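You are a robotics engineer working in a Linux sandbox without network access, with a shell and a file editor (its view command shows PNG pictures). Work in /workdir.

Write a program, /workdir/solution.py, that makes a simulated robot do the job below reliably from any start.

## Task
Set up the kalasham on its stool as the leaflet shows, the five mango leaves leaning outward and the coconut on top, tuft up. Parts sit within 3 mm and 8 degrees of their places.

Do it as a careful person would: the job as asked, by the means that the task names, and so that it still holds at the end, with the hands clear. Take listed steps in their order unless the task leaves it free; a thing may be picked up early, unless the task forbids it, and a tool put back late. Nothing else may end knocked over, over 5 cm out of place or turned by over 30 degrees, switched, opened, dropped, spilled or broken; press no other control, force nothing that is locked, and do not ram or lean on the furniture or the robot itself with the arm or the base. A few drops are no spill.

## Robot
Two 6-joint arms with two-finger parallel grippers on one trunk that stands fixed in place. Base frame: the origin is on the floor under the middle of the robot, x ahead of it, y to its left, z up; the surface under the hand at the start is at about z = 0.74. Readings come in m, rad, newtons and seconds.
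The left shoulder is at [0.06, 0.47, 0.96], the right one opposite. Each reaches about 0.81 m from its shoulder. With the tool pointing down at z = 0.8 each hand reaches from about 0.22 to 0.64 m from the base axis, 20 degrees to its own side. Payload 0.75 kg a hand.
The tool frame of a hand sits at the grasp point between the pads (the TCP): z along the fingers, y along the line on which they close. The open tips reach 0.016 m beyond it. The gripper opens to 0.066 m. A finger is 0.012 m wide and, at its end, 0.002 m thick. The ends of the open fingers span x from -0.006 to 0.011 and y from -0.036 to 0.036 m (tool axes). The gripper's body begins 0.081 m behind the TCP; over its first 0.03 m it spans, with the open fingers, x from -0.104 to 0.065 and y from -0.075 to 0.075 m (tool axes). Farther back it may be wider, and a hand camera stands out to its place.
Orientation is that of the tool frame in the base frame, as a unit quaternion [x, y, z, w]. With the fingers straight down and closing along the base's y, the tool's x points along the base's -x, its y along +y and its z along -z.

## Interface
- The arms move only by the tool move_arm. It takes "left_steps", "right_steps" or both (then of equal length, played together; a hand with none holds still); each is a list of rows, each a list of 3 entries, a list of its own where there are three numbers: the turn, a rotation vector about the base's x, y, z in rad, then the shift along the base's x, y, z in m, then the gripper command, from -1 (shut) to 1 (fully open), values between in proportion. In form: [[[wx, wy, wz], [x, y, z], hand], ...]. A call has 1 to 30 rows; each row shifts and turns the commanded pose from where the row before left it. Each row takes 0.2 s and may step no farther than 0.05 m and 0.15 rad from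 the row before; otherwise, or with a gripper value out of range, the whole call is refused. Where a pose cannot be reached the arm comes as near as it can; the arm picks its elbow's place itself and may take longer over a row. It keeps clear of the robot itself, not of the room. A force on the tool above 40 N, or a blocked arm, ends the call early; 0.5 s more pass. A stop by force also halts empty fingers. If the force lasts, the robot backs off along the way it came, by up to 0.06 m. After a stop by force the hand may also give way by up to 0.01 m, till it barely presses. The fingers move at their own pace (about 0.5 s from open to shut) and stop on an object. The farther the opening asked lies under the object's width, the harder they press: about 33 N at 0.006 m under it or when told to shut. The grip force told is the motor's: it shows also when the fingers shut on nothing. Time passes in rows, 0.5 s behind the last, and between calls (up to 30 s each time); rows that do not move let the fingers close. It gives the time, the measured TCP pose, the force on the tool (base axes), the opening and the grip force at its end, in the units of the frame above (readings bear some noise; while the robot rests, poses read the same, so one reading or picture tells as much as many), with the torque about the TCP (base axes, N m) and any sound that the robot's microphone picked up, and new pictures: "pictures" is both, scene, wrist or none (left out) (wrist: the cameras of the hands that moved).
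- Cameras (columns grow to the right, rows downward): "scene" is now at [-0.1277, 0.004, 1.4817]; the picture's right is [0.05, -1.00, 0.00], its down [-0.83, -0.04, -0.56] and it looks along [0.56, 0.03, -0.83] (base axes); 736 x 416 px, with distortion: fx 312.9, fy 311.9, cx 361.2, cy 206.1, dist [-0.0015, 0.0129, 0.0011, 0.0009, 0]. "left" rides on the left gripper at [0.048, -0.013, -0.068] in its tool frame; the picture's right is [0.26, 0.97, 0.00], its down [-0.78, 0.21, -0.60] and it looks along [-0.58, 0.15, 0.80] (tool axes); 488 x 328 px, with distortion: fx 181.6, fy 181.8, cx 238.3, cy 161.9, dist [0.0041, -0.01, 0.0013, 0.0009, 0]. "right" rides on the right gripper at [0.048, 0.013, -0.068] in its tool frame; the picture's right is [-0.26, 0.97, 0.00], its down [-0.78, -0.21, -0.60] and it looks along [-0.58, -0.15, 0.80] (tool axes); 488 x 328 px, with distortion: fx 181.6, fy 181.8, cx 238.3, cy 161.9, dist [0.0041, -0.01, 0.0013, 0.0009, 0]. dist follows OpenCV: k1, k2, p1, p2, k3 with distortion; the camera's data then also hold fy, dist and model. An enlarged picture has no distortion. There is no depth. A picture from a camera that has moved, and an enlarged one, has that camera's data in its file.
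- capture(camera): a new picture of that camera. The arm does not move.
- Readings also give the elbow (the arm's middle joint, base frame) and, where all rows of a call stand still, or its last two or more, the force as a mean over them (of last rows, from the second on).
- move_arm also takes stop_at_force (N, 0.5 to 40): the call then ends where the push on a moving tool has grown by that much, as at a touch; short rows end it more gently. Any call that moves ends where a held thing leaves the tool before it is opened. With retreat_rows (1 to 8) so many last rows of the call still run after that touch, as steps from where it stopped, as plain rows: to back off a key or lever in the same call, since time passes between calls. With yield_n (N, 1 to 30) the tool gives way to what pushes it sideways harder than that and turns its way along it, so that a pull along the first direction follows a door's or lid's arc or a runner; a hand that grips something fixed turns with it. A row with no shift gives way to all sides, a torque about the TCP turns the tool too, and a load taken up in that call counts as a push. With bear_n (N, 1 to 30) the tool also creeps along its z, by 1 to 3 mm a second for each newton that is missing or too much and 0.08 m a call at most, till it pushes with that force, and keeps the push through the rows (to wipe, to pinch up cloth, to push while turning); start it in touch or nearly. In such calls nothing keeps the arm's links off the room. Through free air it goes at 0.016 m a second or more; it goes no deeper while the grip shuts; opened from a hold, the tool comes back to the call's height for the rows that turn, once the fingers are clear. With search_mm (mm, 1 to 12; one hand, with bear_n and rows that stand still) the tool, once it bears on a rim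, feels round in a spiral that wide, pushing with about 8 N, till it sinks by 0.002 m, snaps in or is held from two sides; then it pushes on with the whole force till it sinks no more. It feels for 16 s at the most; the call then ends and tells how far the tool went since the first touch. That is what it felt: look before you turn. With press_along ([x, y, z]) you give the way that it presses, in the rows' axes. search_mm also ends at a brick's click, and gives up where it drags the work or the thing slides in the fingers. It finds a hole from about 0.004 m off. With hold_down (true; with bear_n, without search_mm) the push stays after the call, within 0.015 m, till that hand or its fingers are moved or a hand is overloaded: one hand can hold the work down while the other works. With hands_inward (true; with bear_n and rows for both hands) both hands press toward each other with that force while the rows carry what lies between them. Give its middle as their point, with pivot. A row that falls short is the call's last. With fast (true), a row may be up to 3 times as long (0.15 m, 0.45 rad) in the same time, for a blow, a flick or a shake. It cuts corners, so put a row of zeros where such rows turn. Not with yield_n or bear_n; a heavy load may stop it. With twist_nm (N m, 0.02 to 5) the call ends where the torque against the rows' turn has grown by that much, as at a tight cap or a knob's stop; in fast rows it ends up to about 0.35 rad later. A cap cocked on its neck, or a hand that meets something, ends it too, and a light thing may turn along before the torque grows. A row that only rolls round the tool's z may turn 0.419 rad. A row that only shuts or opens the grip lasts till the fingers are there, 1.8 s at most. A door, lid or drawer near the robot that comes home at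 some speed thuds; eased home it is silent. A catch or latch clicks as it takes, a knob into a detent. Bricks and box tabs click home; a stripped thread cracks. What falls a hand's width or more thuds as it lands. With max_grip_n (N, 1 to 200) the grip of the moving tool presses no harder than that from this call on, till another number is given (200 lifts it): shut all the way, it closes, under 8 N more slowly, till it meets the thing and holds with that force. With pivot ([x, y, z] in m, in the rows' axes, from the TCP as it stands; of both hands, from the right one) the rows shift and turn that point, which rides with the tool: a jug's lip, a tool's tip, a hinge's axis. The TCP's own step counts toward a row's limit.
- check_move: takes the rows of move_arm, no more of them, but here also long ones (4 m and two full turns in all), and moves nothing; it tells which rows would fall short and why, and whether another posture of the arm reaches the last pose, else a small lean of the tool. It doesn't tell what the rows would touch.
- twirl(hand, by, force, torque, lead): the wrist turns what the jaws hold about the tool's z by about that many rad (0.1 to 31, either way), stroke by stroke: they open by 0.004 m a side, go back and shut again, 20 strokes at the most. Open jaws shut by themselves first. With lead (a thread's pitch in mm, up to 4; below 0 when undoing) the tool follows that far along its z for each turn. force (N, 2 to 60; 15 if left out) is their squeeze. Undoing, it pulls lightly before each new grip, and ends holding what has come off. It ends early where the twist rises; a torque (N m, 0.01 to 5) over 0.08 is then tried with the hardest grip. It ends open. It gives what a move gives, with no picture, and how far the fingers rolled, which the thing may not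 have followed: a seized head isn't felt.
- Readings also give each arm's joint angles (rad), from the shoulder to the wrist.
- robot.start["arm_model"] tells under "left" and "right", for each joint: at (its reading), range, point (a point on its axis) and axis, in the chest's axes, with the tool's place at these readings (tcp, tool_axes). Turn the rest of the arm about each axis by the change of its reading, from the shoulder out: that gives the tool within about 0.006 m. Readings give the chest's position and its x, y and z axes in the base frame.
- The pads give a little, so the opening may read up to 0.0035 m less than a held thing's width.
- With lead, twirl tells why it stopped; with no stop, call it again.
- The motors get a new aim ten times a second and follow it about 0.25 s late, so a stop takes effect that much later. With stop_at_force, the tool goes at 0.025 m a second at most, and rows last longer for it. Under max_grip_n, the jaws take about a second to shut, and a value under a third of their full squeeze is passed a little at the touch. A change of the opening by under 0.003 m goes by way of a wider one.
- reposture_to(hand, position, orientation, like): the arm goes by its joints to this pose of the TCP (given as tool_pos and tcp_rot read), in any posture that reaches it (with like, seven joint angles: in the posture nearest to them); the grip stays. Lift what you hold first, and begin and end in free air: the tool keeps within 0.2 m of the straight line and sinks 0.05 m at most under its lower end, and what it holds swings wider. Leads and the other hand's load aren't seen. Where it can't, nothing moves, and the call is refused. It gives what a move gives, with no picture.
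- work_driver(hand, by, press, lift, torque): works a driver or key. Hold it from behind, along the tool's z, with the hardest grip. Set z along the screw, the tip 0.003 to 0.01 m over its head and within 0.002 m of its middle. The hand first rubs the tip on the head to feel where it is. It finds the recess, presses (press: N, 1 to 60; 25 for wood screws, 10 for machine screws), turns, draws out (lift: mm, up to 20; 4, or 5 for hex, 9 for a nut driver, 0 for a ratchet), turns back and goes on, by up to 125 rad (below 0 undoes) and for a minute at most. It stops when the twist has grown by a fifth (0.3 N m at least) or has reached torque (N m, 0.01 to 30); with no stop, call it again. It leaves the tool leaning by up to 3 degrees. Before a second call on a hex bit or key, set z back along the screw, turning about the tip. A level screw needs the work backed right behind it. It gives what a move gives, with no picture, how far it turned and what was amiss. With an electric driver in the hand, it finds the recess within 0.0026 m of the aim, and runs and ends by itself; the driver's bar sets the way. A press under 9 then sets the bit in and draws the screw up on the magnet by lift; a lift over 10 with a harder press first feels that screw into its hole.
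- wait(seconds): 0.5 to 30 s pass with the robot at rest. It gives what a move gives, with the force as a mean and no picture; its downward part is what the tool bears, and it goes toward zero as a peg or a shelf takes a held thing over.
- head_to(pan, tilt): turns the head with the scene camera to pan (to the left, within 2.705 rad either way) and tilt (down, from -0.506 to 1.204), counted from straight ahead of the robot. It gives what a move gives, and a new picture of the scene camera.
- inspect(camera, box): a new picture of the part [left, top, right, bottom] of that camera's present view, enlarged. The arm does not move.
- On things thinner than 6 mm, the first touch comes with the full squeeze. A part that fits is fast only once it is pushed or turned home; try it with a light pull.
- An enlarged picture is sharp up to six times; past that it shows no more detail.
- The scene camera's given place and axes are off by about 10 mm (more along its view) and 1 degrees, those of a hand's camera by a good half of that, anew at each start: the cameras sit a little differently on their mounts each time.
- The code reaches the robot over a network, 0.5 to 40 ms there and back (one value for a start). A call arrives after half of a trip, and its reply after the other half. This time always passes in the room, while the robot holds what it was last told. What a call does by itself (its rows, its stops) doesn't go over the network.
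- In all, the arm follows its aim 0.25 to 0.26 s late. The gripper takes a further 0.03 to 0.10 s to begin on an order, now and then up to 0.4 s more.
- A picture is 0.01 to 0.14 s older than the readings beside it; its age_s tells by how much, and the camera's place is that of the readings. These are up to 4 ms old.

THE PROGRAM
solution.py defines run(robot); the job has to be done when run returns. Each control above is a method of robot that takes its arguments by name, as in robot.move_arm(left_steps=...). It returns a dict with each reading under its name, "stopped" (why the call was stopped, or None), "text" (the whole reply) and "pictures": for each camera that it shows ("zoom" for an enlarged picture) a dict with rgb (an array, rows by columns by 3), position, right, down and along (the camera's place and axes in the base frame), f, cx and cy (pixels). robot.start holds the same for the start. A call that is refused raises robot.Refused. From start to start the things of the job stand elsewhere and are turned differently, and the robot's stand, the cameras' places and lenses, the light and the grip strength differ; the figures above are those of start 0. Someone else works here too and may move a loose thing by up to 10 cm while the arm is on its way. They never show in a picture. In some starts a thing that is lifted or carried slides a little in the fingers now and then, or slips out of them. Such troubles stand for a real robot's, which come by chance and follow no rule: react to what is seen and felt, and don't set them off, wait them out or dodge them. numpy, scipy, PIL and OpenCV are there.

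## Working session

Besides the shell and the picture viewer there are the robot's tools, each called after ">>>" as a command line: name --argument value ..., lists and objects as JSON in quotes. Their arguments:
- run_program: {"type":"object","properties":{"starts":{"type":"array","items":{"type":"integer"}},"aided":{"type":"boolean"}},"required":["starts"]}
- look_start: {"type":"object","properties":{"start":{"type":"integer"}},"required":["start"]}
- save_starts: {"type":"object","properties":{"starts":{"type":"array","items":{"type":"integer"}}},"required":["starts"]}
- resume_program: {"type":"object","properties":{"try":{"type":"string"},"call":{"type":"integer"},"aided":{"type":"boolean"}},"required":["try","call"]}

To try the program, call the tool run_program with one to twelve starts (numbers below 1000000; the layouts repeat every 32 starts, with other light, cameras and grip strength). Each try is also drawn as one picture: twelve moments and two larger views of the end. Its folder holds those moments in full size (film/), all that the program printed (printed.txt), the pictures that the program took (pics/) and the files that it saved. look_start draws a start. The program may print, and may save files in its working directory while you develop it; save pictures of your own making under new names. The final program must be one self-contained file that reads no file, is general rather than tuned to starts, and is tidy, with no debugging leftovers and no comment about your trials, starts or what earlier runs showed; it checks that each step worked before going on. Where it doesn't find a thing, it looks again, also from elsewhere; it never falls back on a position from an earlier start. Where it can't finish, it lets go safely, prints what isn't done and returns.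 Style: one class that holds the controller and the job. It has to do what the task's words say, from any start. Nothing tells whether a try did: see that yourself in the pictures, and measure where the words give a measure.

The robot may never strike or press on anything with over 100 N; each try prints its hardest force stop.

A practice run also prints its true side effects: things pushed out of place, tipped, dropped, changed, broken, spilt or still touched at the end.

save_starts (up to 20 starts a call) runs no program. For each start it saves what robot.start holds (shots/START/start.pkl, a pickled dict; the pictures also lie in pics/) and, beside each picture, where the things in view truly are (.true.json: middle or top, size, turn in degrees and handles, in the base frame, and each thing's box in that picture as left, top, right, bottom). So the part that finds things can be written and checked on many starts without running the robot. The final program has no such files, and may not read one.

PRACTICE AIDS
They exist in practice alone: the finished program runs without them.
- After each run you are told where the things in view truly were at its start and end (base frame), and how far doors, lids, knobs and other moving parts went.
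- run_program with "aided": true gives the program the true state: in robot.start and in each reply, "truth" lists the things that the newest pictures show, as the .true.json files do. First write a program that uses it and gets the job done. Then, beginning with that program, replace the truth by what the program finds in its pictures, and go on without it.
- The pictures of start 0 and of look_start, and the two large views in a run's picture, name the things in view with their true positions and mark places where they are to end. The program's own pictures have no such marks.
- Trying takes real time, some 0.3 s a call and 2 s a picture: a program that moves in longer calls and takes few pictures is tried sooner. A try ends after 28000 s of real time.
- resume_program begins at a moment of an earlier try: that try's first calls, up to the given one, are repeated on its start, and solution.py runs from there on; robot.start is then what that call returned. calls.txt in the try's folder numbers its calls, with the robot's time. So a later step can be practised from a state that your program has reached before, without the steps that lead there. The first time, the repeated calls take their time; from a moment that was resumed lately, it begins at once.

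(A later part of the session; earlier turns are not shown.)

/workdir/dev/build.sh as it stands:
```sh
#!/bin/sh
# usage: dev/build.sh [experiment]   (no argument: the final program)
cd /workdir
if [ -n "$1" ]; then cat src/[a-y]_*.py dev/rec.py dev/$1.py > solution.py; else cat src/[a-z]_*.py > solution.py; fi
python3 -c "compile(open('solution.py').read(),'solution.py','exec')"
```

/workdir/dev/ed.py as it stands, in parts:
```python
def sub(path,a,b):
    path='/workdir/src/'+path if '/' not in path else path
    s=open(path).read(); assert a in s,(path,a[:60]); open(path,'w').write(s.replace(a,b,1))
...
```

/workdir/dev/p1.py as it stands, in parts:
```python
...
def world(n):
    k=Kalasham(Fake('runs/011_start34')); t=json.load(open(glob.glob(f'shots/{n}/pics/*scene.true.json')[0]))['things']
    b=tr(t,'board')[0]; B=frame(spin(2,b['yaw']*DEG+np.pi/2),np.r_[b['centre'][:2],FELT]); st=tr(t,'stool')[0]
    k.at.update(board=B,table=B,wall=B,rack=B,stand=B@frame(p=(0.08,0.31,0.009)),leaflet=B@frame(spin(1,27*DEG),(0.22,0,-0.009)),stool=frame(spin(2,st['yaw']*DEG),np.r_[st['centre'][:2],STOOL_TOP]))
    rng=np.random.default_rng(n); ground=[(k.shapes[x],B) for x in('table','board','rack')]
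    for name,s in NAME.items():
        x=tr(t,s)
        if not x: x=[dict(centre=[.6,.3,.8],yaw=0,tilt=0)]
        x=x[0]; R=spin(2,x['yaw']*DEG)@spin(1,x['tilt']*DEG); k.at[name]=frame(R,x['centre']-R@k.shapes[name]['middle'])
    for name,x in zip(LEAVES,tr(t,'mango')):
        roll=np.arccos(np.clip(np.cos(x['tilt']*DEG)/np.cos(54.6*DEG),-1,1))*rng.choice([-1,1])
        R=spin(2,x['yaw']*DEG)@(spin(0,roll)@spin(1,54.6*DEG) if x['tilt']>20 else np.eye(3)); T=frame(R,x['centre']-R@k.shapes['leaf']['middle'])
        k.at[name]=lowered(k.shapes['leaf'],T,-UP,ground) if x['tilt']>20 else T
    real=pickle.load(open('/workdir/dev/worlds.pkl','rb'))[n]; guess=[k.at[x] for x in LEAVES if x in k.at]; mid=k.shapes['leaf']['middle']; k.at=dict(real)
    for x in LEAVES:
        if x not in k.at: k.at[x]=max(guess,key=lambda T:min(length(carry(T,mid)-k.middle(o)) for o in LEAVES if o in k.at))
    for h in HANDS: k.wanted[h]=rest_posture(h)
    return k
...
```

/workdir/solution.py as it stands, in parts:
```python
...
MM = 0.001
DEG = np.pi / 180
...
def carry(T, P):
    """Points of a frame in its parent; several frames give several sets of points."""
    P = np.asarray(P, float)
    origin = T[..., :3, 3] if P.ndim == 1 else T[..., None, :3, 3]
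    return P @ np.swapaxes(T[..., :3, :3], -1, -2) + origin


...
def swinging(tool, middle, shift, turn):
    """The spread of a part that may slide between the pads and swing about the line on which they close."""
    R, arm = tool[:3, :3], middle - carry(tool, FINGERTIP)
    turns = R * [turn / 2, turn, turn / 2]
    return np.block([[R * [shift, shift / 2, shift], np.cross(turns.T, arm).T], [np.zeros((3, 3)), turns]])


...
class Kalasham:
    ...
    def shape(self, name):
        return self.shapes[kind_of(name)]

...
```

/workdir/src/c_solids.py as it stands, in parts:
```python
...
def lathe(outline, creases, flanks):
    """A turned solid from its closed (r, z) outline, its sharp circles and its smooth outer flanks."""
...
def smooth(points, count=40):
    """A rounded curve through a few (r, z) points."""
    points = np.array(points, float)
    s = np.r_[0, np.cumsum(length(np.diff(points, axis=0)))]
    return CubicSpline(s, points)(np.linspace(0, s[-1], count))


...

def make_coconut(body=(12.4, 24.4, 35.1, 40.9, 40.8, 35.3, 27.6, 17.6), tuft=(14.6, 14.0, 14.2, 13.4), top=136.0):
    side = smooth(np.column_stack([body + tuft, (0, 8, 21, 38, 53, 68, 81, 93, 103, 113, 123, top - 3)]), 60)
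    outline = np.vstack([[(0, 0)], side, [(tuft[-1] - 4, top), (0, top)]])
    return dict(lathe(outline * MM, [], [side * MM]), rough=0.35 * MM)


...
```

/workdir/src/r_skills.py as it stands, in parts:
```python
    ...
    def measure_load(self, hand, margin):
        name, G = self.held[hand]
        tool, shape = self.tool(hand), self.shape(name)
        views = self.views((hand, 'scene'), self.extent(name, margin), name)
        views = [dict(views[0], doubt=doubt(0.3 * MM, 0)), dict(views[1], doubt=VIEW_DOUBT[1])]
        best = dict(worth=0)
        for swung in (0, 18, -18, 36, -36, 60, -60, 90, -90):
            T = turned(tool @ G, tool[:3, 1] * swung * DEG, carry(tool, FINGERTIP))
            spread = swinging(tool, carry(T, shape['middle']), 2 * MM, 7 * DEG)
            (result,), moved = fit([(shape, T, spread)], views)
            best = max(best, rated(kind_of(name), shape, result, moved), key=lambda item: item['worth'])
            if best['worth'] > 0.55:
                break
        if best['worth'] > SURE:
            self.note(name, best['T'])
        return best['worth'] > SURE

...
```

```bash
cd /workdir; cat src/p_look.py src/q_plan.py
```

```text
    # ------------------------------------------------------------ finding and measuring

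    def ground(self):
        return [(self.shape(name), self.at[name]) for name in ('table', 'board', 'rack', 'stand', 'stool')]

    def veiled(self, views, *but):
        """The views with all that could hide something in them but the named things."""
        things = self.solids(*FURNITURE, *but) + self.loads(*but)
        return [dict(view, blind=view['blind'] + things) for view in views]

    def looks(self, posts, points):
        """Views from posts: cameras, each with a posture that its hand is to take first, or with None."""
        views = [self.look(camera, points) for camera, q in posts if q is None]
        for hand, q in sorted([post for post in posts if post[1] is not None],
                              key=lambda post: travel(post[1], self.wanted[post[0]])):
            if travel(q, self.wanted[hand]) > 1e-3:
                self.go(hand, q, still=3)
            views.append(self.look(hand, points))
        return views

    def views(self, cameras, points, *but):
        return self.veiled([self.look(camera, points) for camera in cameras], *but)

    def extent(self, name, margin=10 * MM):
        P = carry(self.where(name), self.shape(name)['sparse'])
        return np.vstack([P + margin * way for way in np.vstack([np.eye(3), -np.eye(3)])])

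    def measure(self, spreads, views, tries=4):
        """Fits things (name: doubt) to views and notes those that are there. Gives the worth of each fit.

        A fit that suits one view alone counts for less, and is sought again along that view's line of sight."""
        parts, best = [(self.shape(name), self.where(name), spread) for name, spread in spreads.items()], None
        shape, T, spread = parts[0]
        for attempt in range(tries):
            parts[0] = (shape, T, spread * (1 + attempt / 3))
            if attempt % 2:
                surest = views[np.argmax([match * min(count, 25) for match, count in best[0]['per_view']])]
                sight = np.r_[unit(carry(T, shape['middle']) - surest['T'][:3, 3]), 0, 0, 0]
                parts[0] = (shape, best[0]['T'], 0.7 * spread + np.outer(sight, sight) * 4 * MM)
            results, moved = fit(parts, views, seed=attempt)
            results = [rated(kind_of(name), self.shape(name), result, moved) for name, result in zip(spreads, results)]
            matches = sorted(match for match, count in results[0]['per_view'] if count > 20)
            results[0]['worth'] *= np.interp(([1] + matches)[-2:][0], [0.25, 0.5], [0.7, 1])
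            if best is None or results[0]['worth'] > best[0]['worth']:
                best = results
            if best[0]['worth'] > 0.6:
                break
        for name, result in zip(spreads, best):
            if result['worth'] > SURE:
                self.note(name, result['T'])
        return [result['worth'] for result in best]

    def see(self, views, kind, near=None, least=0.4):
        """Notes the loose parts of a kind that views show, in place of those they should have shown. Gives their names."""
        loose = [name for name in PARTS if kind_of(name) == kind and name not in self.done and not self.holder(name)]
        former = [self.at.pop(name) for name in loose
                  if name in self.at and (near is None or kind != 'leaf' or length(self.middle(name) - near) < 0.09)]
        missing = [name for name in loose if name not in self.at]
        known = self.solids(*FURNITURE) + self.loads()
        found = find(views, kind, self.shapes[kind], len(missing), known, self.ground(), self.at['board'], near, former, least)
        for name, result in zip(missing, found):
            self.note(name, result['T'])
        return missing[:len(found)]

    def survey(self, view, kinds=('coconut', 'pot', 'collar', 'marigold', 'ring', 'leaf')):
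        """Notes the loose parts in an overview, the plain ones first, so that no look-alike takes their place."""
        view = dict(view, T=self.head, white=self.white['scene'])
        for kind in [kind for kind in kinds if kind == 'leaf' or not self.see([view], kind, least=0.62)]:
            self.see([view], kind)

    def furnish(self, view):
        """Notes the board, and what stands by it, from the head's overview."""
        view = dict(view, T=self.head)
        view['white'] = table_white(view)
        board = None if view['white'] is None else guess_board(view)
        if board is None:
            raise Setback('the board is not in sight')
        (result,), _ = fit([(self.shapes['board'], board, doubt([4 * MM, 4 * MM, 0], [0, 0, DEG]))], [view])
        board = result['T']
        self.at.update(board=board, table=board, wall=board, rack=board, stand=board @ frame(p=(0.08, 0.31, 0.009)),
                       leaflet=guess_leaflet(view, board))
        for camera in ('scene',) + HANDS:
            white = table_white(view if camera == 'scene' else lens_view(self.lens[camera], camera_frame(self.lens[camera])), board)
            self.white[camera] = self.white.get('scene', view['white']) if white is None else white

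    def prepare(self):
        """Finds the board and the stool, calibrates on it and finds the parts."""
        for hand in HANDS:
            self.rest(hand)
        view = self.overview()
        self.furnish(view)
        stool = guess_stool(view)
        if stool is None:
            raise Setback('the stool is not in sight')
        self.at['stool'] = stool
        if not self.calibrate():
            raise Setback('the cameras could not be calibrated on the stool')
        self.furnish(view)
        self.at['stool'] = self.squared(self.at['stool'], view)
        self.survey(view)
        self.ready = True

    def squared(self, stool, view):
        """The stool's frame turned by whole dots, so that it suits the stool's sides."""
        best = best_turn(self.shapes['stool'], stool, np.arange(4) * 22.5, [dict(view, T=self.head)])['T']
        turn = bearing((inverse(stool) @ best)[:3, 0])
        return stool @ frame(spin(2, turn - wrap(turn, 22.5 * DEG)))

    def follow_stool(self):
        """Measures the stool again, looks for it if it has been moved, and takes what stands on it along."""
        old, level = self.at['stool'], doubt([2.5 * MM, 2.5 * MM, 0], [0, 0, 1.5 * DEG])
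        if self.measure({'stool': level}, self.views(['scene'], self.extent('stool', 15 * MM), 'stool'))[0] < SURE:
            view = self.overview()
            stool = guess_stool(view)
            if stool is None:
                raise Setback('the stool is not in sight')
            stool = self.squared(stool, view)
            turn = wrap(bearing(stool[:3, 0]) - bearing(old[:3, 0]), 90 * DEG)
            self.at['stool'] = frame(spin(2, turn) @ old[:3, :3], np.r_[stool[:2, 3], old[2, 3]])
            for name in self.done:
                self.at[name] = self.at['stool'] @ inverse(old) @ self.at[name]
            self.measure({'stool': level}, self.views(['scene'], self.extent('stool', 15 * MM), 'stool'))

    def look_down(self, spot):
        """Views of a place on the table: from the nearer hand if one can see it, and from the head."""
        points = spot + box_skin(0, np.array([0.12, 0.12, 0.02]), 1)
        for hand in HANDS:
            self.rest(hand)
        views = [self.look('scene', points)]
        for hand in sorted(HANDS, key=lambda hand: -SIDE[hand] * spot[1]):
            if self.held[hand]:
                continue
            self.opening[hand] = WIDEST
            q = self.viewpoints(hand, spot, 0.18, 0.24, 35 * DEG)[:200]
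            q = q[self.clearance(hand, q, self.obstacles(hand)) > 10 * MM]
            eyes = (linkage(self.arm[hand], q)[0] @ self.arm[hand]['mount'])[:, :3, 3]
            others = [thing for thing in self.solids(*FURNITURE) if length(carry(thing[1], thing[0]['middle']) - spot) > 0.04]
            free = room(np.linspace(spot + 20 * MM * UP, eyes, 14), others).min(0)
            worth = np.minimum(free, 0.02) * 30 + 2 * unit(eyes - spot)[:, 2] - 0.5 * travel(q, self.wanted[hand])
            if len(q):
                self.go(hand, q[worth.argmax()], still=3)
                return [self.look(hand, points)] + views
        return views

    def locate(self, name):
        """Looks at a loose part from close by. Gives the names of the parts of its kind that lie there."""
        spot = self.middle(name)
        return self.see(self.look_down(spot), kind_of(name), spot)

    def search(self, name):
        """Looks for a part that isn't where it was: with the head, then along the table with the hands."""
        for hand in HANDS:
            self.rest(hand)
        self.survey(self.overview(), [kind_of(name)])
        for y, x in zip(*combinations((-0.3, -0.45, -0.15, 0.0, 0.15, 0.3, 0.45), (0.09, -0.09))):
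            if any(kind_of(other) == kind_of(name) and other in self.at and other not in self.done for other in PARTS):
                return
            spot = carry(self.at['board'], (x, y, 0))
            self.see(self.look_down(spot), kind_of(name), spot)
        raise Setback(f'the {kind_of(name)} is not to be found')

    def insight(self, camera, T, parts, focus, things):
        """What a camera at a frame would tell of where each of the parts (shape, frame) is about a point."""
        view, gains = dict(lens_view(self.lens[camera], T), blind=[]), []
        for shape, at in parts:
            others = before(view, shape, at, things + [part for part in parts if part[1] is not at])
            P, _, normal, _ = outline(view, shape, at, others)
            J = normal_motion(view, P, normal, focus)[:, :3] * np.exp(-length(P - focus) / 0.05)[:, None] * MM
            gains.append(J.T @ J * ((4.8 if camera == 'scene' else 2.7) * facing(view, shape, at)) ** 2)
        return np.array(gains)

    def best_view(self, hand, q, parts, focus, things, near, known=0):
        """Of some postures, one near a given one in which a hand's camera and the head's add most to what is known
        of parts (shape, frame) about a point. Gives it, and what each of the two cameras tells there."""
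        options = []
        for posture in q:
            limbs = self.limbs(hand, posture, self.opening[hand])
            mine = self.insight(hand, limbs[0][1] @ self.arm[hand]['mount'], parts, focus, things + limbs[:1])
            head = self.insight('scene', self.head, parts, focus, things + limbs)
            cost = blur(known + mine + head) + 0.3 * blur(mine) + 0.15 * travel(posture, near)
            options.append((cost, posture, mine, head))
        return min(options, key=lambda option: option[0])[1:]

    def lookouts(self, hand, parts, focus, things, known=0):
        """Posts that tell where parts (shape, frame) are about a point: the head, and one or two of a free hand."""
        self.opening[hand] = WIDEST
        q = self.viewpoints(hand, focus, 0.16, 0.26, 8 * DEG, 3000)[:300]
        q = q[self.clearance(hand, q, things + parts) > 12 * MM]
        eyes = (linkage(self.arm[hand], q)[0] @ self.arm[hand]['mount'])[:, :3, 3]
        in_sight = 20 * room(np.linspace(focus + 0.25 * (eyes - focus), eyes, 12), things).min(0)
        posts, other, near = [('scene', None)], self.head[:3, 3], self.wanted[hand]
        for _ in range(min(len(q), 2)):
            promise = (np.sin(angle(eyes - focus, other - focus)) + in_sight - 0.3 * travel(q, near)
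                       + self.random.uniform(0, 0.3, len(q)))
            near, mine, head = self.best_view(hand, q[np.argsort(-promise)[:12]], parts, focus, things, near, known)
            known, other = known + mine, eyes[travel(q, near).argmin()]
            posts.append((hand, near))
            if blur(known + head) < 0.62:
                break
        return posts
    # ------------------------------------------------------------ planning

    def seats(self, name):
        """The frames that a part may have in its place; a support that isn't in its own counts as being there."""
        kind, support = kind_of(name), SEATS[kind_of(name)].support
        base = self.at[support] if support in ['stool'] + self.done else self.seats(support)[0]
        base = base @ frame(p=SEATS[kind].height * UP)
        if kind == 'leaf':
            taken = [self.at[other][:3, 3] for other in self.done if other in LEAVES and other != name]
            return np.array([T for T in base @ SOCKETS if all(length(T[:3, 3] - p) > 25 * MM for p in taken)])
        # One socket is to face the robot, as nearly as can be with a leaf pointing to a side of the stool.
        ahead = spin(2, np.pi + wrap(bearing(self.at['stool'][:3, 0]), 18 * DEG))
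        return frame(ahead @ symmetries(kind)[:, :3, :3], base[:3, 3])

    def next_seats(self, name):
        """The seats to choose from now: the far sockets come first, as other leaves would bar the way to them."""
        seats = self.seats(name)
        far = (seats[:, 0, 3] > self.at['stool'][0, 3] + 20 * MM) & (name in LEAVES)
        return seats[far] if far.any() else seats

    def seat_for(self, name):
        """The seat that is nearest to a part as it is now."""
        seats, T = self.seats(name), self.where(name)
        if name == 'collar':
            seats = seats[0] @ frame(spin(2, np.arange(20) * 18 * DEG))
        seat = seats[length((seats - T).reshape(-1, 16)).argmin()]
        if kind_of(name) in ('leaf', 'collar'):
            return seat
        return frame(swing(T[:3, 2], seat[:3, 2]) @ T[:3, :3], seat[:3, 3])

    def ease(self, hand, ways, things, opening):
        """What it costs the tool to pass each row of frames: infinite where joints or room don't allow it."""
        q = postures(self.arm[hand], np.stack(ways, 1))
        spare = np.minimum(slack(q).min(1), 0.9 - np.ptp(q, axis=1).max(1))
        free, opening = np.where(spare > 0.04, 1.0, 0.0), np.broadcast_to(opening, len(q))
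        for key in range(len(ways)):
            live = np.flatnonzero(free > 0)
            free[live] = np.minimum(free[live], self.clearance(hand, q[live, key], things, opening[live]))
        return np.where(free > 0, np.exp(-np.abs(spare) / 0.15) + np.exp(-np.abs(free) / (2.5 * MM)), np.inf)

    def placing(self, hand, name, holds, widths, goals=None):
        """The cost of setting a part down, for each way to hold it and each goal (its seats if none are given)."""
        seat = SEATS[kind_of(name)]
        hover, drop = (seat.hover, seat.drop) if goals is None else (10 * MM, 0)
        goals = self.next_seats(name) if goals is None else goals
        tools = raised(goals @ holds[:, None], drop).reshape(-1, 4, 4)
        ways = [tools, raised(tools, hover - drop), raised(tools, hover - drop + 30 * MM), back(tools, 20 * MM),
                back(tools, 45 * MM)]
        opening = np.repeat(np.minimum(widths + 10 * MM, WIDEST), len(goals))
        return self.ease(hand, ways, self.solids(name), opening).reshape(len(holds), len(goals))

    def carrying(self, hand, name, start, tools):
        """The cost of carrying a part from postures to tool frames."""
        end = postures(self.arm[hand], tools)
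        return 0.3 * travel(start, end) + (3 * self.sway(hand, start, end, (start + end) / 2) if name in HEAVY else 0)

    def relaying(self, hand, name):
        """For each grasp of a leaf in a hand, the cost of having it seated by way of the other hand."""
        grasps = self.grasps['leaf']
        if hand not in self.relays:
            direct = grasps['cost'] + self.placing(OTHER[hand], name, grasps['at'], grasps['width']).min(1)
            good = np.flatnonzero(direct < np.inf)
            good = good[np.argsort(direct[good])][::len(good) // 40 + 1]
            self.crowds.update({i: crowding(grasps, grasps['at'][i], grasps['width'][i]) for i in good if i not in self.crowds})
            self.relays[hand] = np.min([np.full(len(direct), DETOUR + 2)] + [direct[i] + self.crowds[i] for i in good], 0)
        return DETOUR + self.relays[hand]

    def best_grasp(self, name, T, hands=HANDS, loyalty=0.3):
        """The cost, hand and grasp to take a part at a frame; best is one that can seat it without a change of grip."""
        kind, shape = kind_of(name), self.shape(name)
        grasps = askew(shape, self.grasps[kind], T) if kind == 'leaf' else all_round(kind, self.grasps[kind], T)
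        things = self.solids(name) + [(shape, T)]
        tools, best = T @ grasps['at'], (np.inf, None, None)
        for failed in self.tried:
            grasps['cost'] = grasps['cost'] + 1.5 * np.exp(-length(tools[:, :3, 3] - failed[:3, 3]) / (15 * MM)
                                                           - angle(tools[:, :3, 2], failed[:3, 2]) / (30 * DEG))
        for hand in hands:
            cost = self.ease(hand, [back(tools, far) for far in (0, 10 * MM, 25 * MM, STANDOFF)], things, grasps['opening'])
            lifted = postures(self.arm[hand], shifted(tools, rise(kind, T)))
            live = np.flatnonzero((cost < np.inf) & (slack(lifted) > 0.04))
            if not len(live):
                continue
            usable = subset(grasps, live)
            _, first, like = np.unique(usable['number'], return_index=True, return_inverse=True)
            onward = self.placing(hand, name, usable['holds'][first], usable['width'][first])[like]
            onward += self.carrying(hand, name, lifted[live, None], self.next_seats(name) @ usable['holds'][:, None])
            onward = np.minimum(onward.min(1), self.relaying(hand, name)[usable['base']] if kind == 'leaf' else DETOUR)
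            way = travel(postures(self.arm[hand], back(tools[live], STANDOFF)), self.wanted[hand])
            cost = cost[live] + usable['cost'] + onward + loyalty * way
            if cost.min() < best[0]:
                best = (cost.min(), hand, subset(usable, cost.argmin()))
        return best

    def meeting(self, giver):
        """A posture in which a hand can pass on the leaf that it holds, and the other hand's grasp; or None."""
        (name, G), taker = self.held[giver], OTHER[giver]
        grasps, giving = self.grasps['leaf'], inverse(G)
        cost = grasps['cost'] + crowding(grasps, giving, self.width(giver))
        cost += np.minimum(self.placing(taker, name, grasps['at'], grasps['width']).min(1), self.relaying(taker, name))
        grasps, cost = subset(grasps, np.argsort(cost)[:24]), np.sort(cost)[:24]
        spots = self.random.uniform((0.33, -0.3, 0.86), (0.55, 0.3, 1.0), (5000, 3))
        spots = spots[length((spots - self.at['stool'][:3, 3])[:, :2]) > 0.17]
        R = Rotation.from_quat(self.random.standard_normal((len(spots), 4))).as_matrix()
        frames = frame(R, spots - R @ self.shape(name)['middle'])
        frames = frames[slack(postures(self.arm[giver], frames @ giving)) > 0.15]
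        mine, theirs = postures(self.arm[giver], frames @ giving), postures(self.arm[taker], frames[:, None] @ grasps['at'])
        total = (cost + np.exp(-slack(theirs) / 0.15) + (np.exp(-slack(mine) / 0.15) + 2 * frames[:, 2, 3]
                                                         + 0.3 * travel(mine, self.wanted[giver]))[:, None])
        for i, j in zip(*np.unravel_index(np.argsort(total, None)[:60], total.shape)):
            grasp, tool = subset(grasps, j), frames[i:i + 1] @ giving
            taking = frames[i:i + 1] @ grasp['at']
            if (total[i, j] + self.ease(taker, [taking, back(taking, STANDOFF)], self.solids() + self.limbs(giver, mine[i])[2:], WIDEST)
                    + self.ease(giver, [tool, back(tool, STANDOFF)], self.solids(), WIDEST))[0] < np.inf:
                return mine[i], dict(grasp, holds=grasp['at'])
        return None

    def spare_place(self, hand):
        """A frame on the felt at which a hand can set its load down and it can be taken up better; or None."""
        name, G = self.held[hand]
        shape, board = self.shape(name), self.at['board']
        R = spin(2, np.arange(12) * 30 * DEG) @ spin(1, RESTS[kind_of(name)][0][0] * DEG)
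        if kind_of(name) in ('ring', 'marigold'):
            R = np.vstack([R, R @ spin(0, np.pi)])
        askew = np.repeat([0, 2], [len(R), 12])
        R = np.vstack([R, R[:12] @ R[0].T @ self.where(name)[:3, :3]])
        x, y = combinations(np.linspace(-0.12, 0.12, 7), np.linspace(-0.34, 0.34, 18))
        spots = carry(board, np.column_stack([x, y, 0 * x]))
        rim = spots[:, None] + circle(shape['reach'] * 0.8, 5 * MM, 16)[0]
        spots = spots[room(np.hstack([rim, spots[:, None] + 5 * MM * UP]), self.solids(*FURNITURE), 0.05).min(1) > 12 * MM]
        heights = -((shape['skin'] - shape['middle']) @ R[:, 2].T).min(0)
        goals = frame(R, spots[:, None] + heights[:, None] * UP - R @ shape['middle']).reshape(-1, 4, 4)
        cost = self.placing(hand, name, inverse(G)[None], np.array([self.width(hand)]), goals).reshape(len(spots), -1) + askew
        usable = np.flatnonzero(cost.min(1) < np.inf)
        near = length(spots[usable] - self.at['stool'][:3, 3]) + self.random.uniform(0, 0.12, len(usable))
        options = [(cost[i].min(), goals[i * len(R) + cost[i].argmin()]) for i in usable[np.argsort(near)[:10]]]
        return min(options, key=lambda option: option[0] + self.best_grasp(name, option[1], loyalty=0)[0],
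                   default=(0, None))[1]
```

```bash
cd /workdir; export OMP_NUM_THREADS=1 OPENBLAS_NUM_THREADS=1; cat > /tmp/ed8.py <<'EOF'
import sys; sys.path.insert(0,'/workdir/dev')
from ed import *
sub('src/c_solids.py', '''def make_coconut(body=(12.4, 24.4, 35.1, 40.9, 40.8, 35.3, 27.6, 17.6), tuft=(14.6, 14.0, 14.2, 13.4), top=136.0):
    side = smooth(np.column_stack([body + tuft, (0, 8, 21, 38, 53, 68, 81, 93, 103, 113, 123, top - 3)]), 60)
    outline = np.vstack([[(0, 0)], side, [(tuft[-1] - 4, top), (0, top)]])
    return dict(lathe(outline * MM, [], [side * MM]), rough=0.35 * MM)
''', '''def make_coconut(body=(12.4, 24.4, 35.1, 40.9, 40.8, 35.3, 27.6, 17.6), tuft=(14.6, 14.2, 14.1, 14.9), top=(9.5, 136.0),
                 band=(14.9, 103.4)):
    side = smooth(np.column_stack([body + tuft, (0, 8, 21, 38, 53, 68, 81, 93, 103, 113, 123, 130)]), 60)
    outline = np.vstack([[(0, 0)], side, [top, (0, top[1])]])
    return dict(lathe(outline * MM, np.array([band]) * MM, [side * MM]), rough=0.35 * MM)
''')
sub('src/r_skills.py', '''            spread = swinging(tool, carry(T, shape['middle']), 2 * MM, 7 * DEG)''',
'''            spread = swinging(tool, carry(T, shape['middle']), (5 if name == 'coconut' else 2) * MM, 7 * DEG)''')
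sub('src/r_skills.py', '''            if best['worth'] > 0.55:
                break''', '''            if best['worth'] > (0.65 if name == 'coconut' else 0.55):
                break''')
EOF
cat dev/ed.py; python3 /tmp/ed8.py; dev/build.sh; wc solution.py; cat dev/rec.py dev/t1.py
```

```text
def sub(path,a,b):
    path='/workdir/src/'+path if '/' not in path else path
    s=open(path).read(); assert a in s,(path,a[:60]); open(path,'w').write(s.replace(a,b,1))
def between(path,a,b,new):
    path='/workdir/src/'+path if '/' not in path else path
    s=open(path).read(); i=s.index(a); j=s.index(b,i) if b else len(s); open(path,'w').write(s[:i]+new+s[j:])
  2464  16508 128706 solution.py


# ======== development harness
import pickle, time, sys, os, traceback, copy
np.set_printoptions(precision=3, suppress=True, linewidth=170)
TRUE=dict(ring='pot ring',pot='kalasham pot',marigold='marigold',collar='collar',coconut='coconut',leaf='mango',stool='stool')
STATE=('arm','head','mount','nominal','at','held','opening','wanted','drag','aim','white','done','reply','lens','random')
class Recorder:
    def __init__(s,robot):
        s.robot=robot; s.start=robot.start; s.Refused=robot.Refused; s.n=0; s.file=open('log.pkl','wb'); s.truth={}; s.keep(robot.start); s.put('start',{},robot.start)
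    def keep(s,r):
        if r.get('truth'): s.truth=r['truth']
    def put(s,name,kw,r):
        r=dict(r); r['pictures']={c:{k:v for k,v in p.items() if k!='rgb'} for c,p in r.get('pictures',{}).items()}
        pickle.dump((name,kw,r),s.file); s.file.flush()
    def __getattr__(s,name):
        def call(**kw):
            r=getattr(s.robot,name)(**kw); s.n+=1; s.put(name,kw,r); s.keep(r)
            odd=[l for l in r.get('text','').split('\n') if 'reach' in l or 'sound' in l or 'hear' in l or 'microphone' in l]
            if r.get('stopped') or odd:
                with open('log.txt','a') as f: print('!! call',s.n,r.get('stopped'),odd,file=f)
            return r
        return call
def true(robot,name): return [t for t in robot.start['truth'] if name in t['name']]
def slim(view): return {k:v for k,v in view.items() if k not in('tones','blind','hsv')}
def drawn(view,items,size=330):
    im=np.ascontiguousarray(view['rgb'][...,::-1]); al=[outline(view,sh,T,[it for j,it in enumerate(items) if j!=k]) for k,(sh,T) in enumerate(items)]
    a=np.vstack([project(view,carry(T,sh['sparse'])) for sh,T in items]); a=np.clip(a,0,im.shape[1::-1]); c=(a.min(0)+a.max(0))/2; h=max((a.max(0)-a.min(0)).max()/2*1.25,20); k=size/2/h
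    im=cv2.warpAffine(im,np.column_stack([k*np.eye(2),size/2-k*c]),(size,size),flags=cv2.INTER_CUBIC)
    for P,uv,n,kind in al:
        for p in uv: cv2.circle(im,tuple(int(x*16) for x in (p-c)*k+size/2),12,(255,255,0),-1,cv2.LINE_AA,4)
    return im
_mf,_ml=make_fingers,make_limb
def make_fingers(o): return dict(_mf(o),tag=('make_fingers',o))
def make_limb(a,b): return dict(_ml(a,b),tag=('make_limb',a,b))
RATED=[]; _rated=rated
def rated(kind,shape,result,views):
    r=_rated(kind,shape,result,views); RATED.append((r,views)); return r
class Dev(Kalasham):
    def say(s,*a):
        with open('log.txt','a') as f: print('%4d %4.0fs'%(s.robot.n,s.reply['clock']),*a,file=f)
    def look(s,*a,**k):
        v=super().look(*a,**k); v['call']=s.robot.n; return v
    def packed(s,v):
        names={id(x):n for n,x in s.shapes.items()}
        d={k:v[k] for k in('T','f','c','camera','q','white','doubt','call') if k in v}
        d['blind']=[(names.get(id(x)) or x.get('tag',('make_housing',)),T) for x,T in v['blind']]
        if v['rgb'].shape[1]>800: d['rgb']=v['rgb']
        return d
    def state(s):
        d={k:getattr(s,k) for k in vars(s) if k not in('robot','shapes','grasps','crowds')}; d['reply']={k:v for k,v in s.reply.items() if k!='pictures'}
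        d['lens']={c:dict(p,rgb=np.zeros(p['rgb'].shape[:2]+(0,),np.uint8)) for c,p in s.lens.items()}; return d
    def snap(s,tag,*args):
        os.makedirs('snap',exist_ok=True); pickle.dump((s.state(),args,s.robot.truth),open('snap/%04d_%s.pkl'%(s.robot.n,tag),'wb'))
    def versus(s,name):
        t=[x for x in s.robot.truth if TRUE.get(kind_of(name),'?') in x['name']]
        if not t or not(name in s.at or s.holder(name)): return ''
        c=s.middle(name)+getattr(s,'gauge',0); x=min(t,key=lambda x:length(c-x['centre'])); T=s.where(name)
        return 'err%s tilt %.0f/%d'%(((c-x['centre'])*1000).round().astype(int),angle(T[:3,2],UP)/DEG,x['tilt'])
    def picture(s,tag,names,views):
        items=[(s.shape(n),s.where(n)) for n in names if n in s.at or s.holder(n)]
        if items: os.makedirs('fits',exist_ok=True); cv2.imwrite('fits/%04d_%s.jpg'%(s.robot.n,tag),np.hstack([drawn(v,items) for v in views]),[1,88])
    def best_rated(s,step=1):
        r=RATED[:]; RATED.clear(); i=max(range(0,len(r),step),key=lambda i:r[i][0]['worth']); return r[i:i+step],len(r)//step
    def measure(s,spreads,views,*a):
        RATED.clear(); old={n:s.where(n) for n in spreads}; s.snap('measure',spreads,[s.packed(v) for v in views]); w=super().measure(spreads,views,*a); R,tries=s.best_rated(len(spreads))
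        for n,(r,v) in zip(spreads,R): s.say('  fit',n,'%.2f'%r['worth'],' '.join('%.2f/%d'%x for x in r['per_view']),'moved %.1fmm %.1f°'%(length(carry(old[n],s.shape(n)['middle'])-carry(r['T'],s.shape(n)['middle']))*1000,angle(old[n][:3,2],r['T'][:3,2])/DEG),s.versus(n))
        s.picture(list(spreads)[0],spreads,R[0][1]); return w
    def measure_load(s,hand,*a):
        RATED.clear(); name,G=s.held[hand]; s.snap('load',hand); ok=super().measure_load(hand,*a); ((r,v),),tries=s.best_rated(); D=inverse(s.tool(hand))@r['T']
        s.say('  load',name,'%.2f'%r['worth'],' '.join('%.2f/%d'%x for x in r['per_view']),'tries',tries,'shift',((carry(D@inverse(G),FINGERTIP)-FINGERTIP)*1000).round(1),'turn',(rotvec((D@inverse(G))[:3,:3])/DEG).round(),'w %.1f'%(s.width(hand)*1000),s.versus(name))
        s.picture('load',[name],v); return ok
    def see(s,views,kind,near=None,least=0.4):
        RATED.clear(); s.snap('see',[s.packed(v) for v in views],kind,near); f=super().see(views,kind,near,least)
        w=lambda n:max([r['worth'] for r,_ in RATED if length(carry(r['T'],s.shape(n)['middle'])-s.middle(n))<1e-5],default=0)
        s.say('  see',kind,views[0]['camera'],[n+' %.2f '%w(n)+s.versus(n) for n in f]); s.picture('see'+kind,f,views); return f
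    def misfit(s,name):
        m=super().misfit(name); T,S=s.where(name),s.seat_for(name); s.say('  misfit',name,((T-S)[:3,3]*1000).round(1),'%.1f°'%(m[2]/DEG)); return m
    def settle(s,hand,goal,onward,point=FINGERTIP,*a,**k):
        n=s.robot.n; super().settle(hand,goal,onward,point,*a,**k); s.say('  settle x%d'%(s.robot.n-n),(s.miss(hand,goal,point)*1000).round(1))
    def grip(s,hand,opening):
        goal=linkage(s.arm[hand],s.wanted[hand])[0]; a=s.miss(hand,goal,FINGERTIP); super().grip(hand,opening)
        s.say('  grip',hand,'miss',(a*1000).round(1),'->',(s.miss(hand,goal,FINGERTIP)*1000).round(1),'w %.1f'%(s.width(hand)*1000),'F',s.reply[hand+'_finger_force'],'lean %.0f'%(angle(goal[:3,2],-UP)/DEG))
    def approach(s,hand,name,g): s.say('approach',hand,name,'w%.0f'%(g['width']*1000),'tip',(carry(g['at'],FINGERTIP)*1000).round(),'cost %.1f'%g['cost']); super().approach(hand,name,g)
    def place(s,hand,*a): s.say('place',hand,s.held[hand][0]); return super().place(hand,*a)
    def route(s,hand,goal,sway):
        r=super().route(hand,goal,sway)
        if r is None: s.say('  no route',hand,'%.0f'%(sway/DEG))
        return r
    def lookouts(s,*a,**k):
        p=super().lookouts(*a,**k); s.say('  posts',len(p)-1); return p
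    def centre_marigold(s): s.say('CENTRE marigold'); return super().centre_marigold()
    def put_down(s,hand): s.say('put down',hand); return super().put_down(hand)
    def pass_over(s,hand): s.say('pass',hand); return super().pass_over(hand)
    def seated(s,name,*a):
        ok=super().seated(name,*a); s.say('SEATED' if ok else 'NOT SEATED',name,(s.astray[name][:2]*1000).round(1) if name in s.astray else ''); return ok
    def calibrate(s):
        ok=super().calibrate(); t=[x for x in s.robot.start.get('truth',[]) if 'stool' in x['name']]
        if t: s.gauge=np.r_[(t[0]['centre']-s.at['stool'][:3,3])[:2],0]
        s.say('calibrated',ok,getattr(s,'gauge',None)); return ok
    def report(s,t):
        s.say('SETBACK' if 'Setback' in t else 'END',t)
        if sys.exc_info()[0] not in(None,Setback): s.say('!! CRASH',traceback.format_exc())
    def play(s,hand,way,still=0,**o):
        super().play(hand,way,still,**o)
        if sys._getframe(1).f_code.co_name=='draw_out': s.say('  draw',(s.tool(hand)[:3,3]*1000).round(1),s.reply[hand+'_contact_force'],s.reply[hand+'_finger_force'],'w %.1f'%(s.width(hand)*1000))
    def review(s): s.snap('review'); s.say('review'); super().review(); s.say('reviewed',s.done)
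    def advance(s,name): s.snap('advance',name); return super().advance(name)
def run(robot):
    k=Dev(Recorder(robot)); t0=time.process_time(); k.patience=5
    k.work(); k.finish(); k.say('cpu',time.process_time()-t0); print(len(k.done),'done')
```

```bash
cd /workdir; cat src/f_find.py
```

```text
# ---------------------------------------------------------------- finding things

# Hue (degrees: middle and half range) and least saturation, where the table counts as white.
COLOURS = dict(felt=(-11, 11, 0.35), leaf=(128, 72, 0.17), pot=(15, 11, 0.28), collar=(40, 13, 0.42),
               ring=(29, 24, 0.42), marigold=(38, 19, 0.6), coconut=(36, 15, 0.3))
# How things may lie: tilt about their y, then roll about the level line ahead (degrees), and turns to try.
RESTS = dict(ring=[(0, 0, 1), (90, 0, 8)], pot=[(0, 0, 1), (53, 0, 12), (100, 0, 12)], marigold=[(0, 0, 1)],
             collar=[(0, 0, 1), (22, 0, 6), (180, 0, 1)], coconut=[(0, 0, 1), (108, 0, 24)],
             leaf=[(54.6, roll, 30) for roll in (0, 24, -24, 46, -46, 75, -75, 180)])
SLOTS = frame(p=[(0.02, -0.16 - 0.05 * slot, 0.002) for slot in range(5)])


def table_white(view, board=None):
    """The colour of the bare table in a view, or None if little of it shows; with no board, that of its lighter part."""
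    height, width = view['rgb'].shape[:2]
    uv = np.column_stack(combinations(np.arange(0, width, 6), np.arange(0, height, 6)))
    rgb, spots = view['rgb'][uv[:, 1], uv[:, 0]].astype(float), on_plane(view, uv, TABLE)
    if board is None:
        bare = (np.abs(spots - WORK_AREA.mean(0)) < np.ptp(WORK_AREA, axis=0) / 2).T[:2].all(0)
        bare &= rgb.min(1) > np.percentile(rgb[bare].min(1), 65)
    else:
        x, y, _ = np.abs(into(board, spots)).T
        bare = ((x > 0.17) | (y > 0.4)) & (x < 0.23) & (y < 0.5)
    bare &= (rgb.min(1) > 0.5 * rgb.max(1)) & (rgb.min(1) > 45) & (rgb.max(1) < 250)
    return np.median(rgb[bare] / rgb[bare, 1:2], 0) if bare.sum() > 40 else None


def likeness(view, kind):
    """How well each pixel's colour suits a kind of thing, from 0 to 1."""
    if kind in view:
        return view[kind]
    if 'hsv' not in view:
        rgb = cv2.GaussianBlur(view['rgb'], (0, 0), 0.8) / np.float32(view['white'])
        view['hsv'] = cv2.split(cv2.cvtColor(rgb, cv2.COLOR_RGB2HSV))
    (hue, saturation, value), (middle, half, least) = view['hsv'], COLOURS[kind]
    view[kind] = (np.clip((half - np.abs(wrap(hue - middle, 360))) / (0.4 * half) + 0.5, 0, 1)
                  * np.clip((saturation - least) / 0.12 + 0.5, 0, 1) * np.clip(value / 14 - 0.6, 0, 1)).astype(np.float32)
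    return view[kind]


def silhouette(uv, shape, pitch):
    """A mask of the given shape that covers skin points, which lie so many pixels apart."""
    reach = max(int(round(0.75 * pitch)), 1)
    mask = np.zeros(np.add(shape, 4 * reach), np.uint8)
    at = np.rint(uv).astype(int) + 2 * reach
    at = at[((at >= 0) & (at < mask.shape[::-1])).all(1)]
    mask[at[:, 1], at[:, 0]] = 1
    mask = cv2.morphologyEx(mask, cv2.MORPH_CLOSE, np.ones((2 * reach + 1,) * 2, np.uint8))
    return mask[2 * reach:-2 * reach, 2 * reach:-2 * reach]


def cover(view, things):
    """The pixels that the things take up."""
    mask = np.zeros(view['rgb'].shape[:2], np.uint8)
    for shape, T in things:
        P = carry(T, shape['skin'])
        depth = into(view['T'], P)[:, 2]
        P = P[depth > 0.02]
        if len(P) and (shape['edges'] is None or shape['reach'] > 0.1):
            cv2.fillConvexPoly(mask, cv2.convexHull(np.clip(project(view, P), -9999, 9999).astype(np.int32)), 1)
        elif len(P):
            mask |= silhouette(project(view, P), mask.shape, min(5 * MM * view['f'] / depth[depth > 0.02].min(), 30))
    return mask


def guess_board(view):
    """The board's frame, in the middle of its top, from its red felt; or None."""
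    x, y = np.meshgrid(np.arange(0.1, 0.9, 2 * MM), np.arange(-0.65, 0.65, 2 * MM))
    felt = sample(likeness(view, 'felt'), project(view, np.stack([x, y, FELT + 0 * x], -1))) > 0.5
    felt = cv2.morphologyEx(felt.astype(np.uint8), cv2.MORPH_OPEN, np.ones((5, 5), np.uint8)).astype(np.float32)
    best = (0.0, None)
    for yaw in np.arange(-30, 30.1, 1.5) * DEG:
        u, v = np.meshgrid(*[np.arange(-half, half + 1) * 2 * MM for half in (175, 215)])
        local = np.stack([u, v, 0 * u], -1) @ spin(2, yaw)
        inside = (np.abs(local[..., :2]) < [0.16, 0.39]).all(-1)
        score = cv2.filter2D(felt, -1, (inside / inside.sum()).astype(np.float32), borderType=cv2.BORDER_CONSTANT)
        i = np.unravel_index(score.argmax(), score.shape)
        if score[i] > best[0]:
            best = (score[i], frame(spin(2, yaw), (x[i], y[i], FELT)))
    return best[1] if best[0] > 0.4 else None


def guess_leaflet(view, board):
    """The frame of the leaflet's page, in the middle of its lower edge, from the lines between its steps."""
    light = tones(view)[..., 2]
    lines = np.clip(cv2.morphologyEx(light, cv2.MORPH_BLACKHAT, np.ones((5, 5), np.uint8)), 0, 0.12)
    lines = lines * (np.abs(tones(view)[..., 0]) < 0.25) * (light > np.percentile(light, 45))
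    lines -= cv2.GaussianBlur(lines, (0, 0), 14)
    grid = np.vstack([np.linspace((0, y, 10), (0, y, 188), 16) for y in (-202, -67.5, 67.5, 202)]
                     + [np.linspace((0, -202, z), (0, 202, z), 32) for z in (10, 100, 188)]) * MM
    best = np.array([0.22, 0, 0])
    for blur, spans in ((4, (0.08, 0.2, 18 * DEG)), (1.5, (0.008, 0.012, 2 * DEG))):
        x, y, yaw = combinations(*[b + np.linspace(-1, 1, n) * s for b, s, n in zip(best, spans, (33, 41, 25))])
        T = board @ frame(spin(2, yaw) @ spin(1, 27 * DEG), np.column_stack([x, y, 0 * x + TABLE - FELT]))
        score = sample(cv2.GaussianBlur(lines, (0, 0), blur), project(view, carry(T[::2], grid))).mean(1)
        i = 2 * score.argmax()
        best = np.array([x[i], y[i], yaw[i]])
    # The lines fit nearly as well a column aside; the drawings fill only the three real ones.
    drawing = cv2.GaussianBlur(np.abs(light - cv2.GaussianBlur(light, (0, 0), 6)), (0, 0), 4)
    y, z = np.meshgrid(np.linspace(-20, 20, 5), np.r_[35:75:5, 125:165:5])
    cells = np.stack([0 * y, y, z], -1).reshape(-1, 3) * MM + np.arange(-2, 3)[:, None, None] * 0.135 * EY
    filled = np.log(sample(drawing, project(view, carry(T[i], cells))) + 0.005).mean(1)
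    return T[i] @ frame(p=(np.convolve(filled, np.ones(3), 'valid').argmax() - 1) * 0.135 * EY)


def rest_turns(kind):
    turns = []
    for tilt, roll, count in RESTS[kind]:
        turns += list(spin(2, np.arange(count) * 2 * np.pi / count) @ spin(0, roll * DEG) @ spin(1, tilt * DEG))
    return turns


def patches(view, kind, shape, known, board):
    """Unexplained patches of a kind's colour on the table, largest first; the colour map; what isn't hidden."""
    size = view['rgb'].shape[:2]
    stays = [thing for thing in known if thing[0] is shape or kind != 'leaf' or 'page' in thing[0]]
    taken = cv2.dilate(cover(view, stays), np.ones((3, 3), np.uint8))
    if kind != 'leaf':
        rim = np.vstack([line[0] for line in rectangle(0.16, 0.39, -4 * MM, (400, 400))])
        rim = carry(board, rim)[into(view['T'], carry(board, rim))[:, 2] > 0.05]
        for uv, depth in zip(project(view, rim), into(view['T'], rim)[:, 2]):
            cv2.circle(taken, np.clip(uv, -999, 9999).astype(int).tolist(), int(3.5 * MM * view['f'] / depth) + 1, 1, -1)
    uv = np.stack(np.meshgrid(np.arange(0, size[1], 4), np.arange(0, size[0], 4)), -1)
    x, y, _ = into(board, on_plane(view, uv, TABLE).reshape(-1, 3)).T
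    inside = ((x > -0.222) & (x < 0.6) & (np.abs(y) < 0.66)).reshape(uv.shape[:2]).astype(np.uint8)
    like = likeness(view, kind) * (1 - taken) * cv2.resize(inside, size[::-1], interpolation=cv2.INTER_NEAREST)
    shown = np.maximum(1 - (taken | cover(view, list(known) + view['blind'])), like).astype(np.float32)
    marks = cv2.morphologyEx((like > 0.4).astype(np.uint8), cv2.MORPH_OPEN, np.ones((2, 2), np.uint8))
    count, labels, boxes, middles = cv2.connectedComponentsWithStats(cv2.dilate(marks, np.ones((11, 11), np.uint8)))
    areas, found = np.bincount(labels[marks > 0], minlength=count), []
    for box, middle, area in zip(boxes[1:], middles[1:], areas[1:]):
        spot = on_plane(view, middle, FELT + 0.3 * shape['reach'])
        scale = view['f'] / into(view['T'], spot)[2]
        if (np.abs(into(board, spot)[:2]) < [0.45, 0.61]).all() and area > ((7 if kind == 'leaf' else 20) * MM * scale) ** 2:
            found.append(dict(box=box, middle=middle, spot=spot, scale=scale, area=area / scale ** 2))
    return sorted(found, key=lambda patch: -patch['area']), like, shown


def guesses(view, kind, shape, patch, like, shown):
    """Frames at which a solid on the table would best fill a patch of its colour, with their scores."""
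    box, scale, found = patch['box'], patch['scale'], []
    k = min(1 / (1.5 * MM * scale), 1.0)
    half = int((shape['reach'] * 1.15 + 10 * MM) * scale * k)
    size = (int(box[2] * k) + 2 * half + 1, int(box[3] * k) + 2 * half + 1)
    place = np.column_stack([k * np.eye(2), half - k * box[:2]])
    like, shown = (cv2.warpAffine(image, place, size) for image in (like, shown))
    for R in rest_turns(kind):
        P = (shape.get('blade', shape['skin']) - shape['middle']) @ R.T
        mask = silhouette((project(view, P + patch['spot']) - patch['middle']) * k + half, (2 * half + 1,) * 2,
                          4 * MM * scale * k)
        band = cv2.dilate(mask, np.ones((9, 9), np.uint8)) - mask
        hit, spill, area = (cv2.matchTemplate(image, template.astype(np.float32), cv2.TM_CCORR)
                            for image, template in ((like, mask), (like, band), (shown, mask)))
        score = hit / (0.75 * area + 0.25 * mask.sum() + spill + 30)
        row, column = np.unravel_index(score.argmax(), score.shape)
        height = FELT - ((shape['skin'] - shape['middle']) @ R[2]).min()
        T = frame(R, on_plane(view, box[:2] + np.array([column, row]) / k, height) - R @ shape['middle'])
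        stem = 0.75 + 0.25 * shade(view, 'ring', carry(T, shape['stalk'])) if 'stalk' in shape else 1
        found.append((score[row, column] * stem, T))
    return found


def shade(view, kind, P):
    """How well the colour at the points suits a kind of thing, on average."""
    return sample(likeness(view, kind), project(view, P)[None]).mean() if len(P) > 5 else 0.0


def fill(view, kind, shape, T):
    """The share of a solid's visible skin that has its colour; what lies in deep shade counts half."""
    P = carry(T, shape['blade'][::3] if 'blade' in shape else shape['sparse'])
    P = P[in_picture(view, project(view, P))]
    for other, at in before(view, shape, T, view['blind']):
        P = P[~hidden(other, at, P, view['T'][:3, 3], -MM, 2 * MM)]
    share = shade(view, kind, P)
    return max(share, 0.5 * (sample(view['hsv'][2], project(view, P)[None]) < 26).mean()) if len(P) > 5 else share


def facing(view, shape, T):
    """How well a solid's colour shows in a view: 1, or less for a leaf that is seen edge on."""
    if 'spine' not in shape:
        return 1.0
    toward = unit(into(T, view['T'][:3, 3]) - shape['spine'])
    return np.clip(np.abs((toward * np.cross(EY, shape['along'])).sum(1)).mean() / 0.3 - 0.3, 0.05, 1)


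def rated(kind, shape, result, views):
    """A fit with its "worth": how well the edges and the colour in the views agree with it."""
    T = result['T']
    weights = [count * facing(view, shape, T) for view, (_, count) in zip(views, result['per_view'])]
    colours = [fill(view, kind, shape, T) if kind in COLOURS else 1 for view in views]
    colour = np.average(colours + [0.7], weights=weights + [5])
    return dict(result, worth=result['match'] * np.sqrt(colour) * min(result['count'] / 40, 1))


def best_turn(shape, T, turns, views):
    """The best fit among turns of a solid about its axis."""
    spread = doubt(0.7 * MM, DEG) + np.outer(*[np.r_[0, 0, 0, T[:3, 2]]] * 2) * 3 * DEG
    return max((fit([(shape, T @ frame(spin(2, a * DEG)), spread)], views, False)[0][0] for a in turns),
               key=lambda result: result['match'])


def distinct(shape, candidates, count):
    """The best guesses that differ from each other."""
    picked = []
    for score, T in sorted(candidates, key=lambda item: -item[0]):
        if score < 0.2 or len(picked) == count or (picked and score < 0.65 * picked[0][0]):
            break
        apart = [gap(T @ frame(p=shape['middle']), other @ frame(p=shape['middle'])) for _, other in picked]
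        if all(far > 15 * MM or turn > 20 * DEG for far, turn in apart):
            picked.append((score, T))
    return [T for _, T in picked]


def likeliest(views, kind, shape, frames, surfaces):
    """The best fit, set down on the surfaces, from guesses made in the first view; or None."""
    results = []
    for T in frames:
        # A leaf stands upright only in a slot of the rack.
        ground = surfaces[:2] if kind == 'leaf' and T[2, 2] > 0.97 else surfaces
        ray = unit(carry(T, shape['middle']) - views[0]['T'][:3, 3])
        T = lowered(shape, T, ray, ground)
        for spread in (doubt(2.5 * MM, 7 * DEG), doubt(1.5 * MM, 3 * DEG)):
            (result,), moved = fit([(shape, T, spread)], views, spread[0, 0] > 2 * MM or len(views) > 1)
            T = lowered(shape, result['T'], ray, ground) if len(views) == 1 else result['T']
        if kind == 'collar':
            result = best_turn(shape, T, np.arange(0, 72, 9), moved)
            T = result['T']
        result = rated(kind, shape, dict(result, T=T), moved)
        floating = abs(lowered(shape, T, -UP, ground)[2, 3] - T[2, 3])
        usual = kind == 'leaf' or abs(T[2, 2]) > 0.85
        results.append(dict(result, worth=result['worth'] * (1 if usual else 0.92) * np.interp(floating / MM, [4, 12], [1, 0.85])))
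        if results[-1]['worth'] > 0.68 and kind != 'leaf':
            break
    return max(results, key=lambda result: result['worth'], default=None)


def find(views, kind, shape, count, known, ground, board, near, former, least):
    """Fits of up to so many things of a kind, sought in the first view and checked in all.

    With near, only within a hand's width of that place; former frames of such things are tried too."""
    view, found, tried = views[0], [], []
    while len(found) < count:
        things = list(known) + [(shape, result['T']) for result in found]
        spots, like, shown = patches(view, kind, shape, things, board)
        spots = [patch for patch in spots if all(length(patch['spot'] - spot) > 10 * MM for spot in tried)]
        if near is not None:
            spots = sorted([patch for patch in spots if length(patch['spot'] - near) < 0.14],
                           key=lambda patch: length(patch['spot'] - near) - np.sqrt(patch['area']))
        spots = spots[:1 if kind == 'leaf' else 8]
        if not spots:
            break
        tried += [patch['spot'] for patch in spots]
        candidates = [guess for patch in spots for guess in guesses(view, kind, shape, patch, like, shown)]
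        frames = [T for T in former if kind != 'leaf' or length(carry(T, shape['middle']) - spots[0]['spot']) < 0.04]
        if kind == 'leaf':
            frames += [T for T in board @ SLOTS if shade(dict(view, leaf=like), kind, carry(T, shape['blade'])) > 0.5]
        else:
            frames += distinct(shape, [guess for guess in candidates if guess[1][2, 2] > 0.99], 1)
        frames += distinct(shape, [guess for guess in candidates if kind == 'leaf' or guess[1][2, 2] < 0.99], 4)
        result = likeliest([dict(each, blind=each['blind'] + things) for each in views], kind, shape, frames, ground)
        if result is not None and result['worth'] > least * (0.3 if kind == 'leaf' and len(views) == 1 else 1):
            found.append(result)
    return found
```

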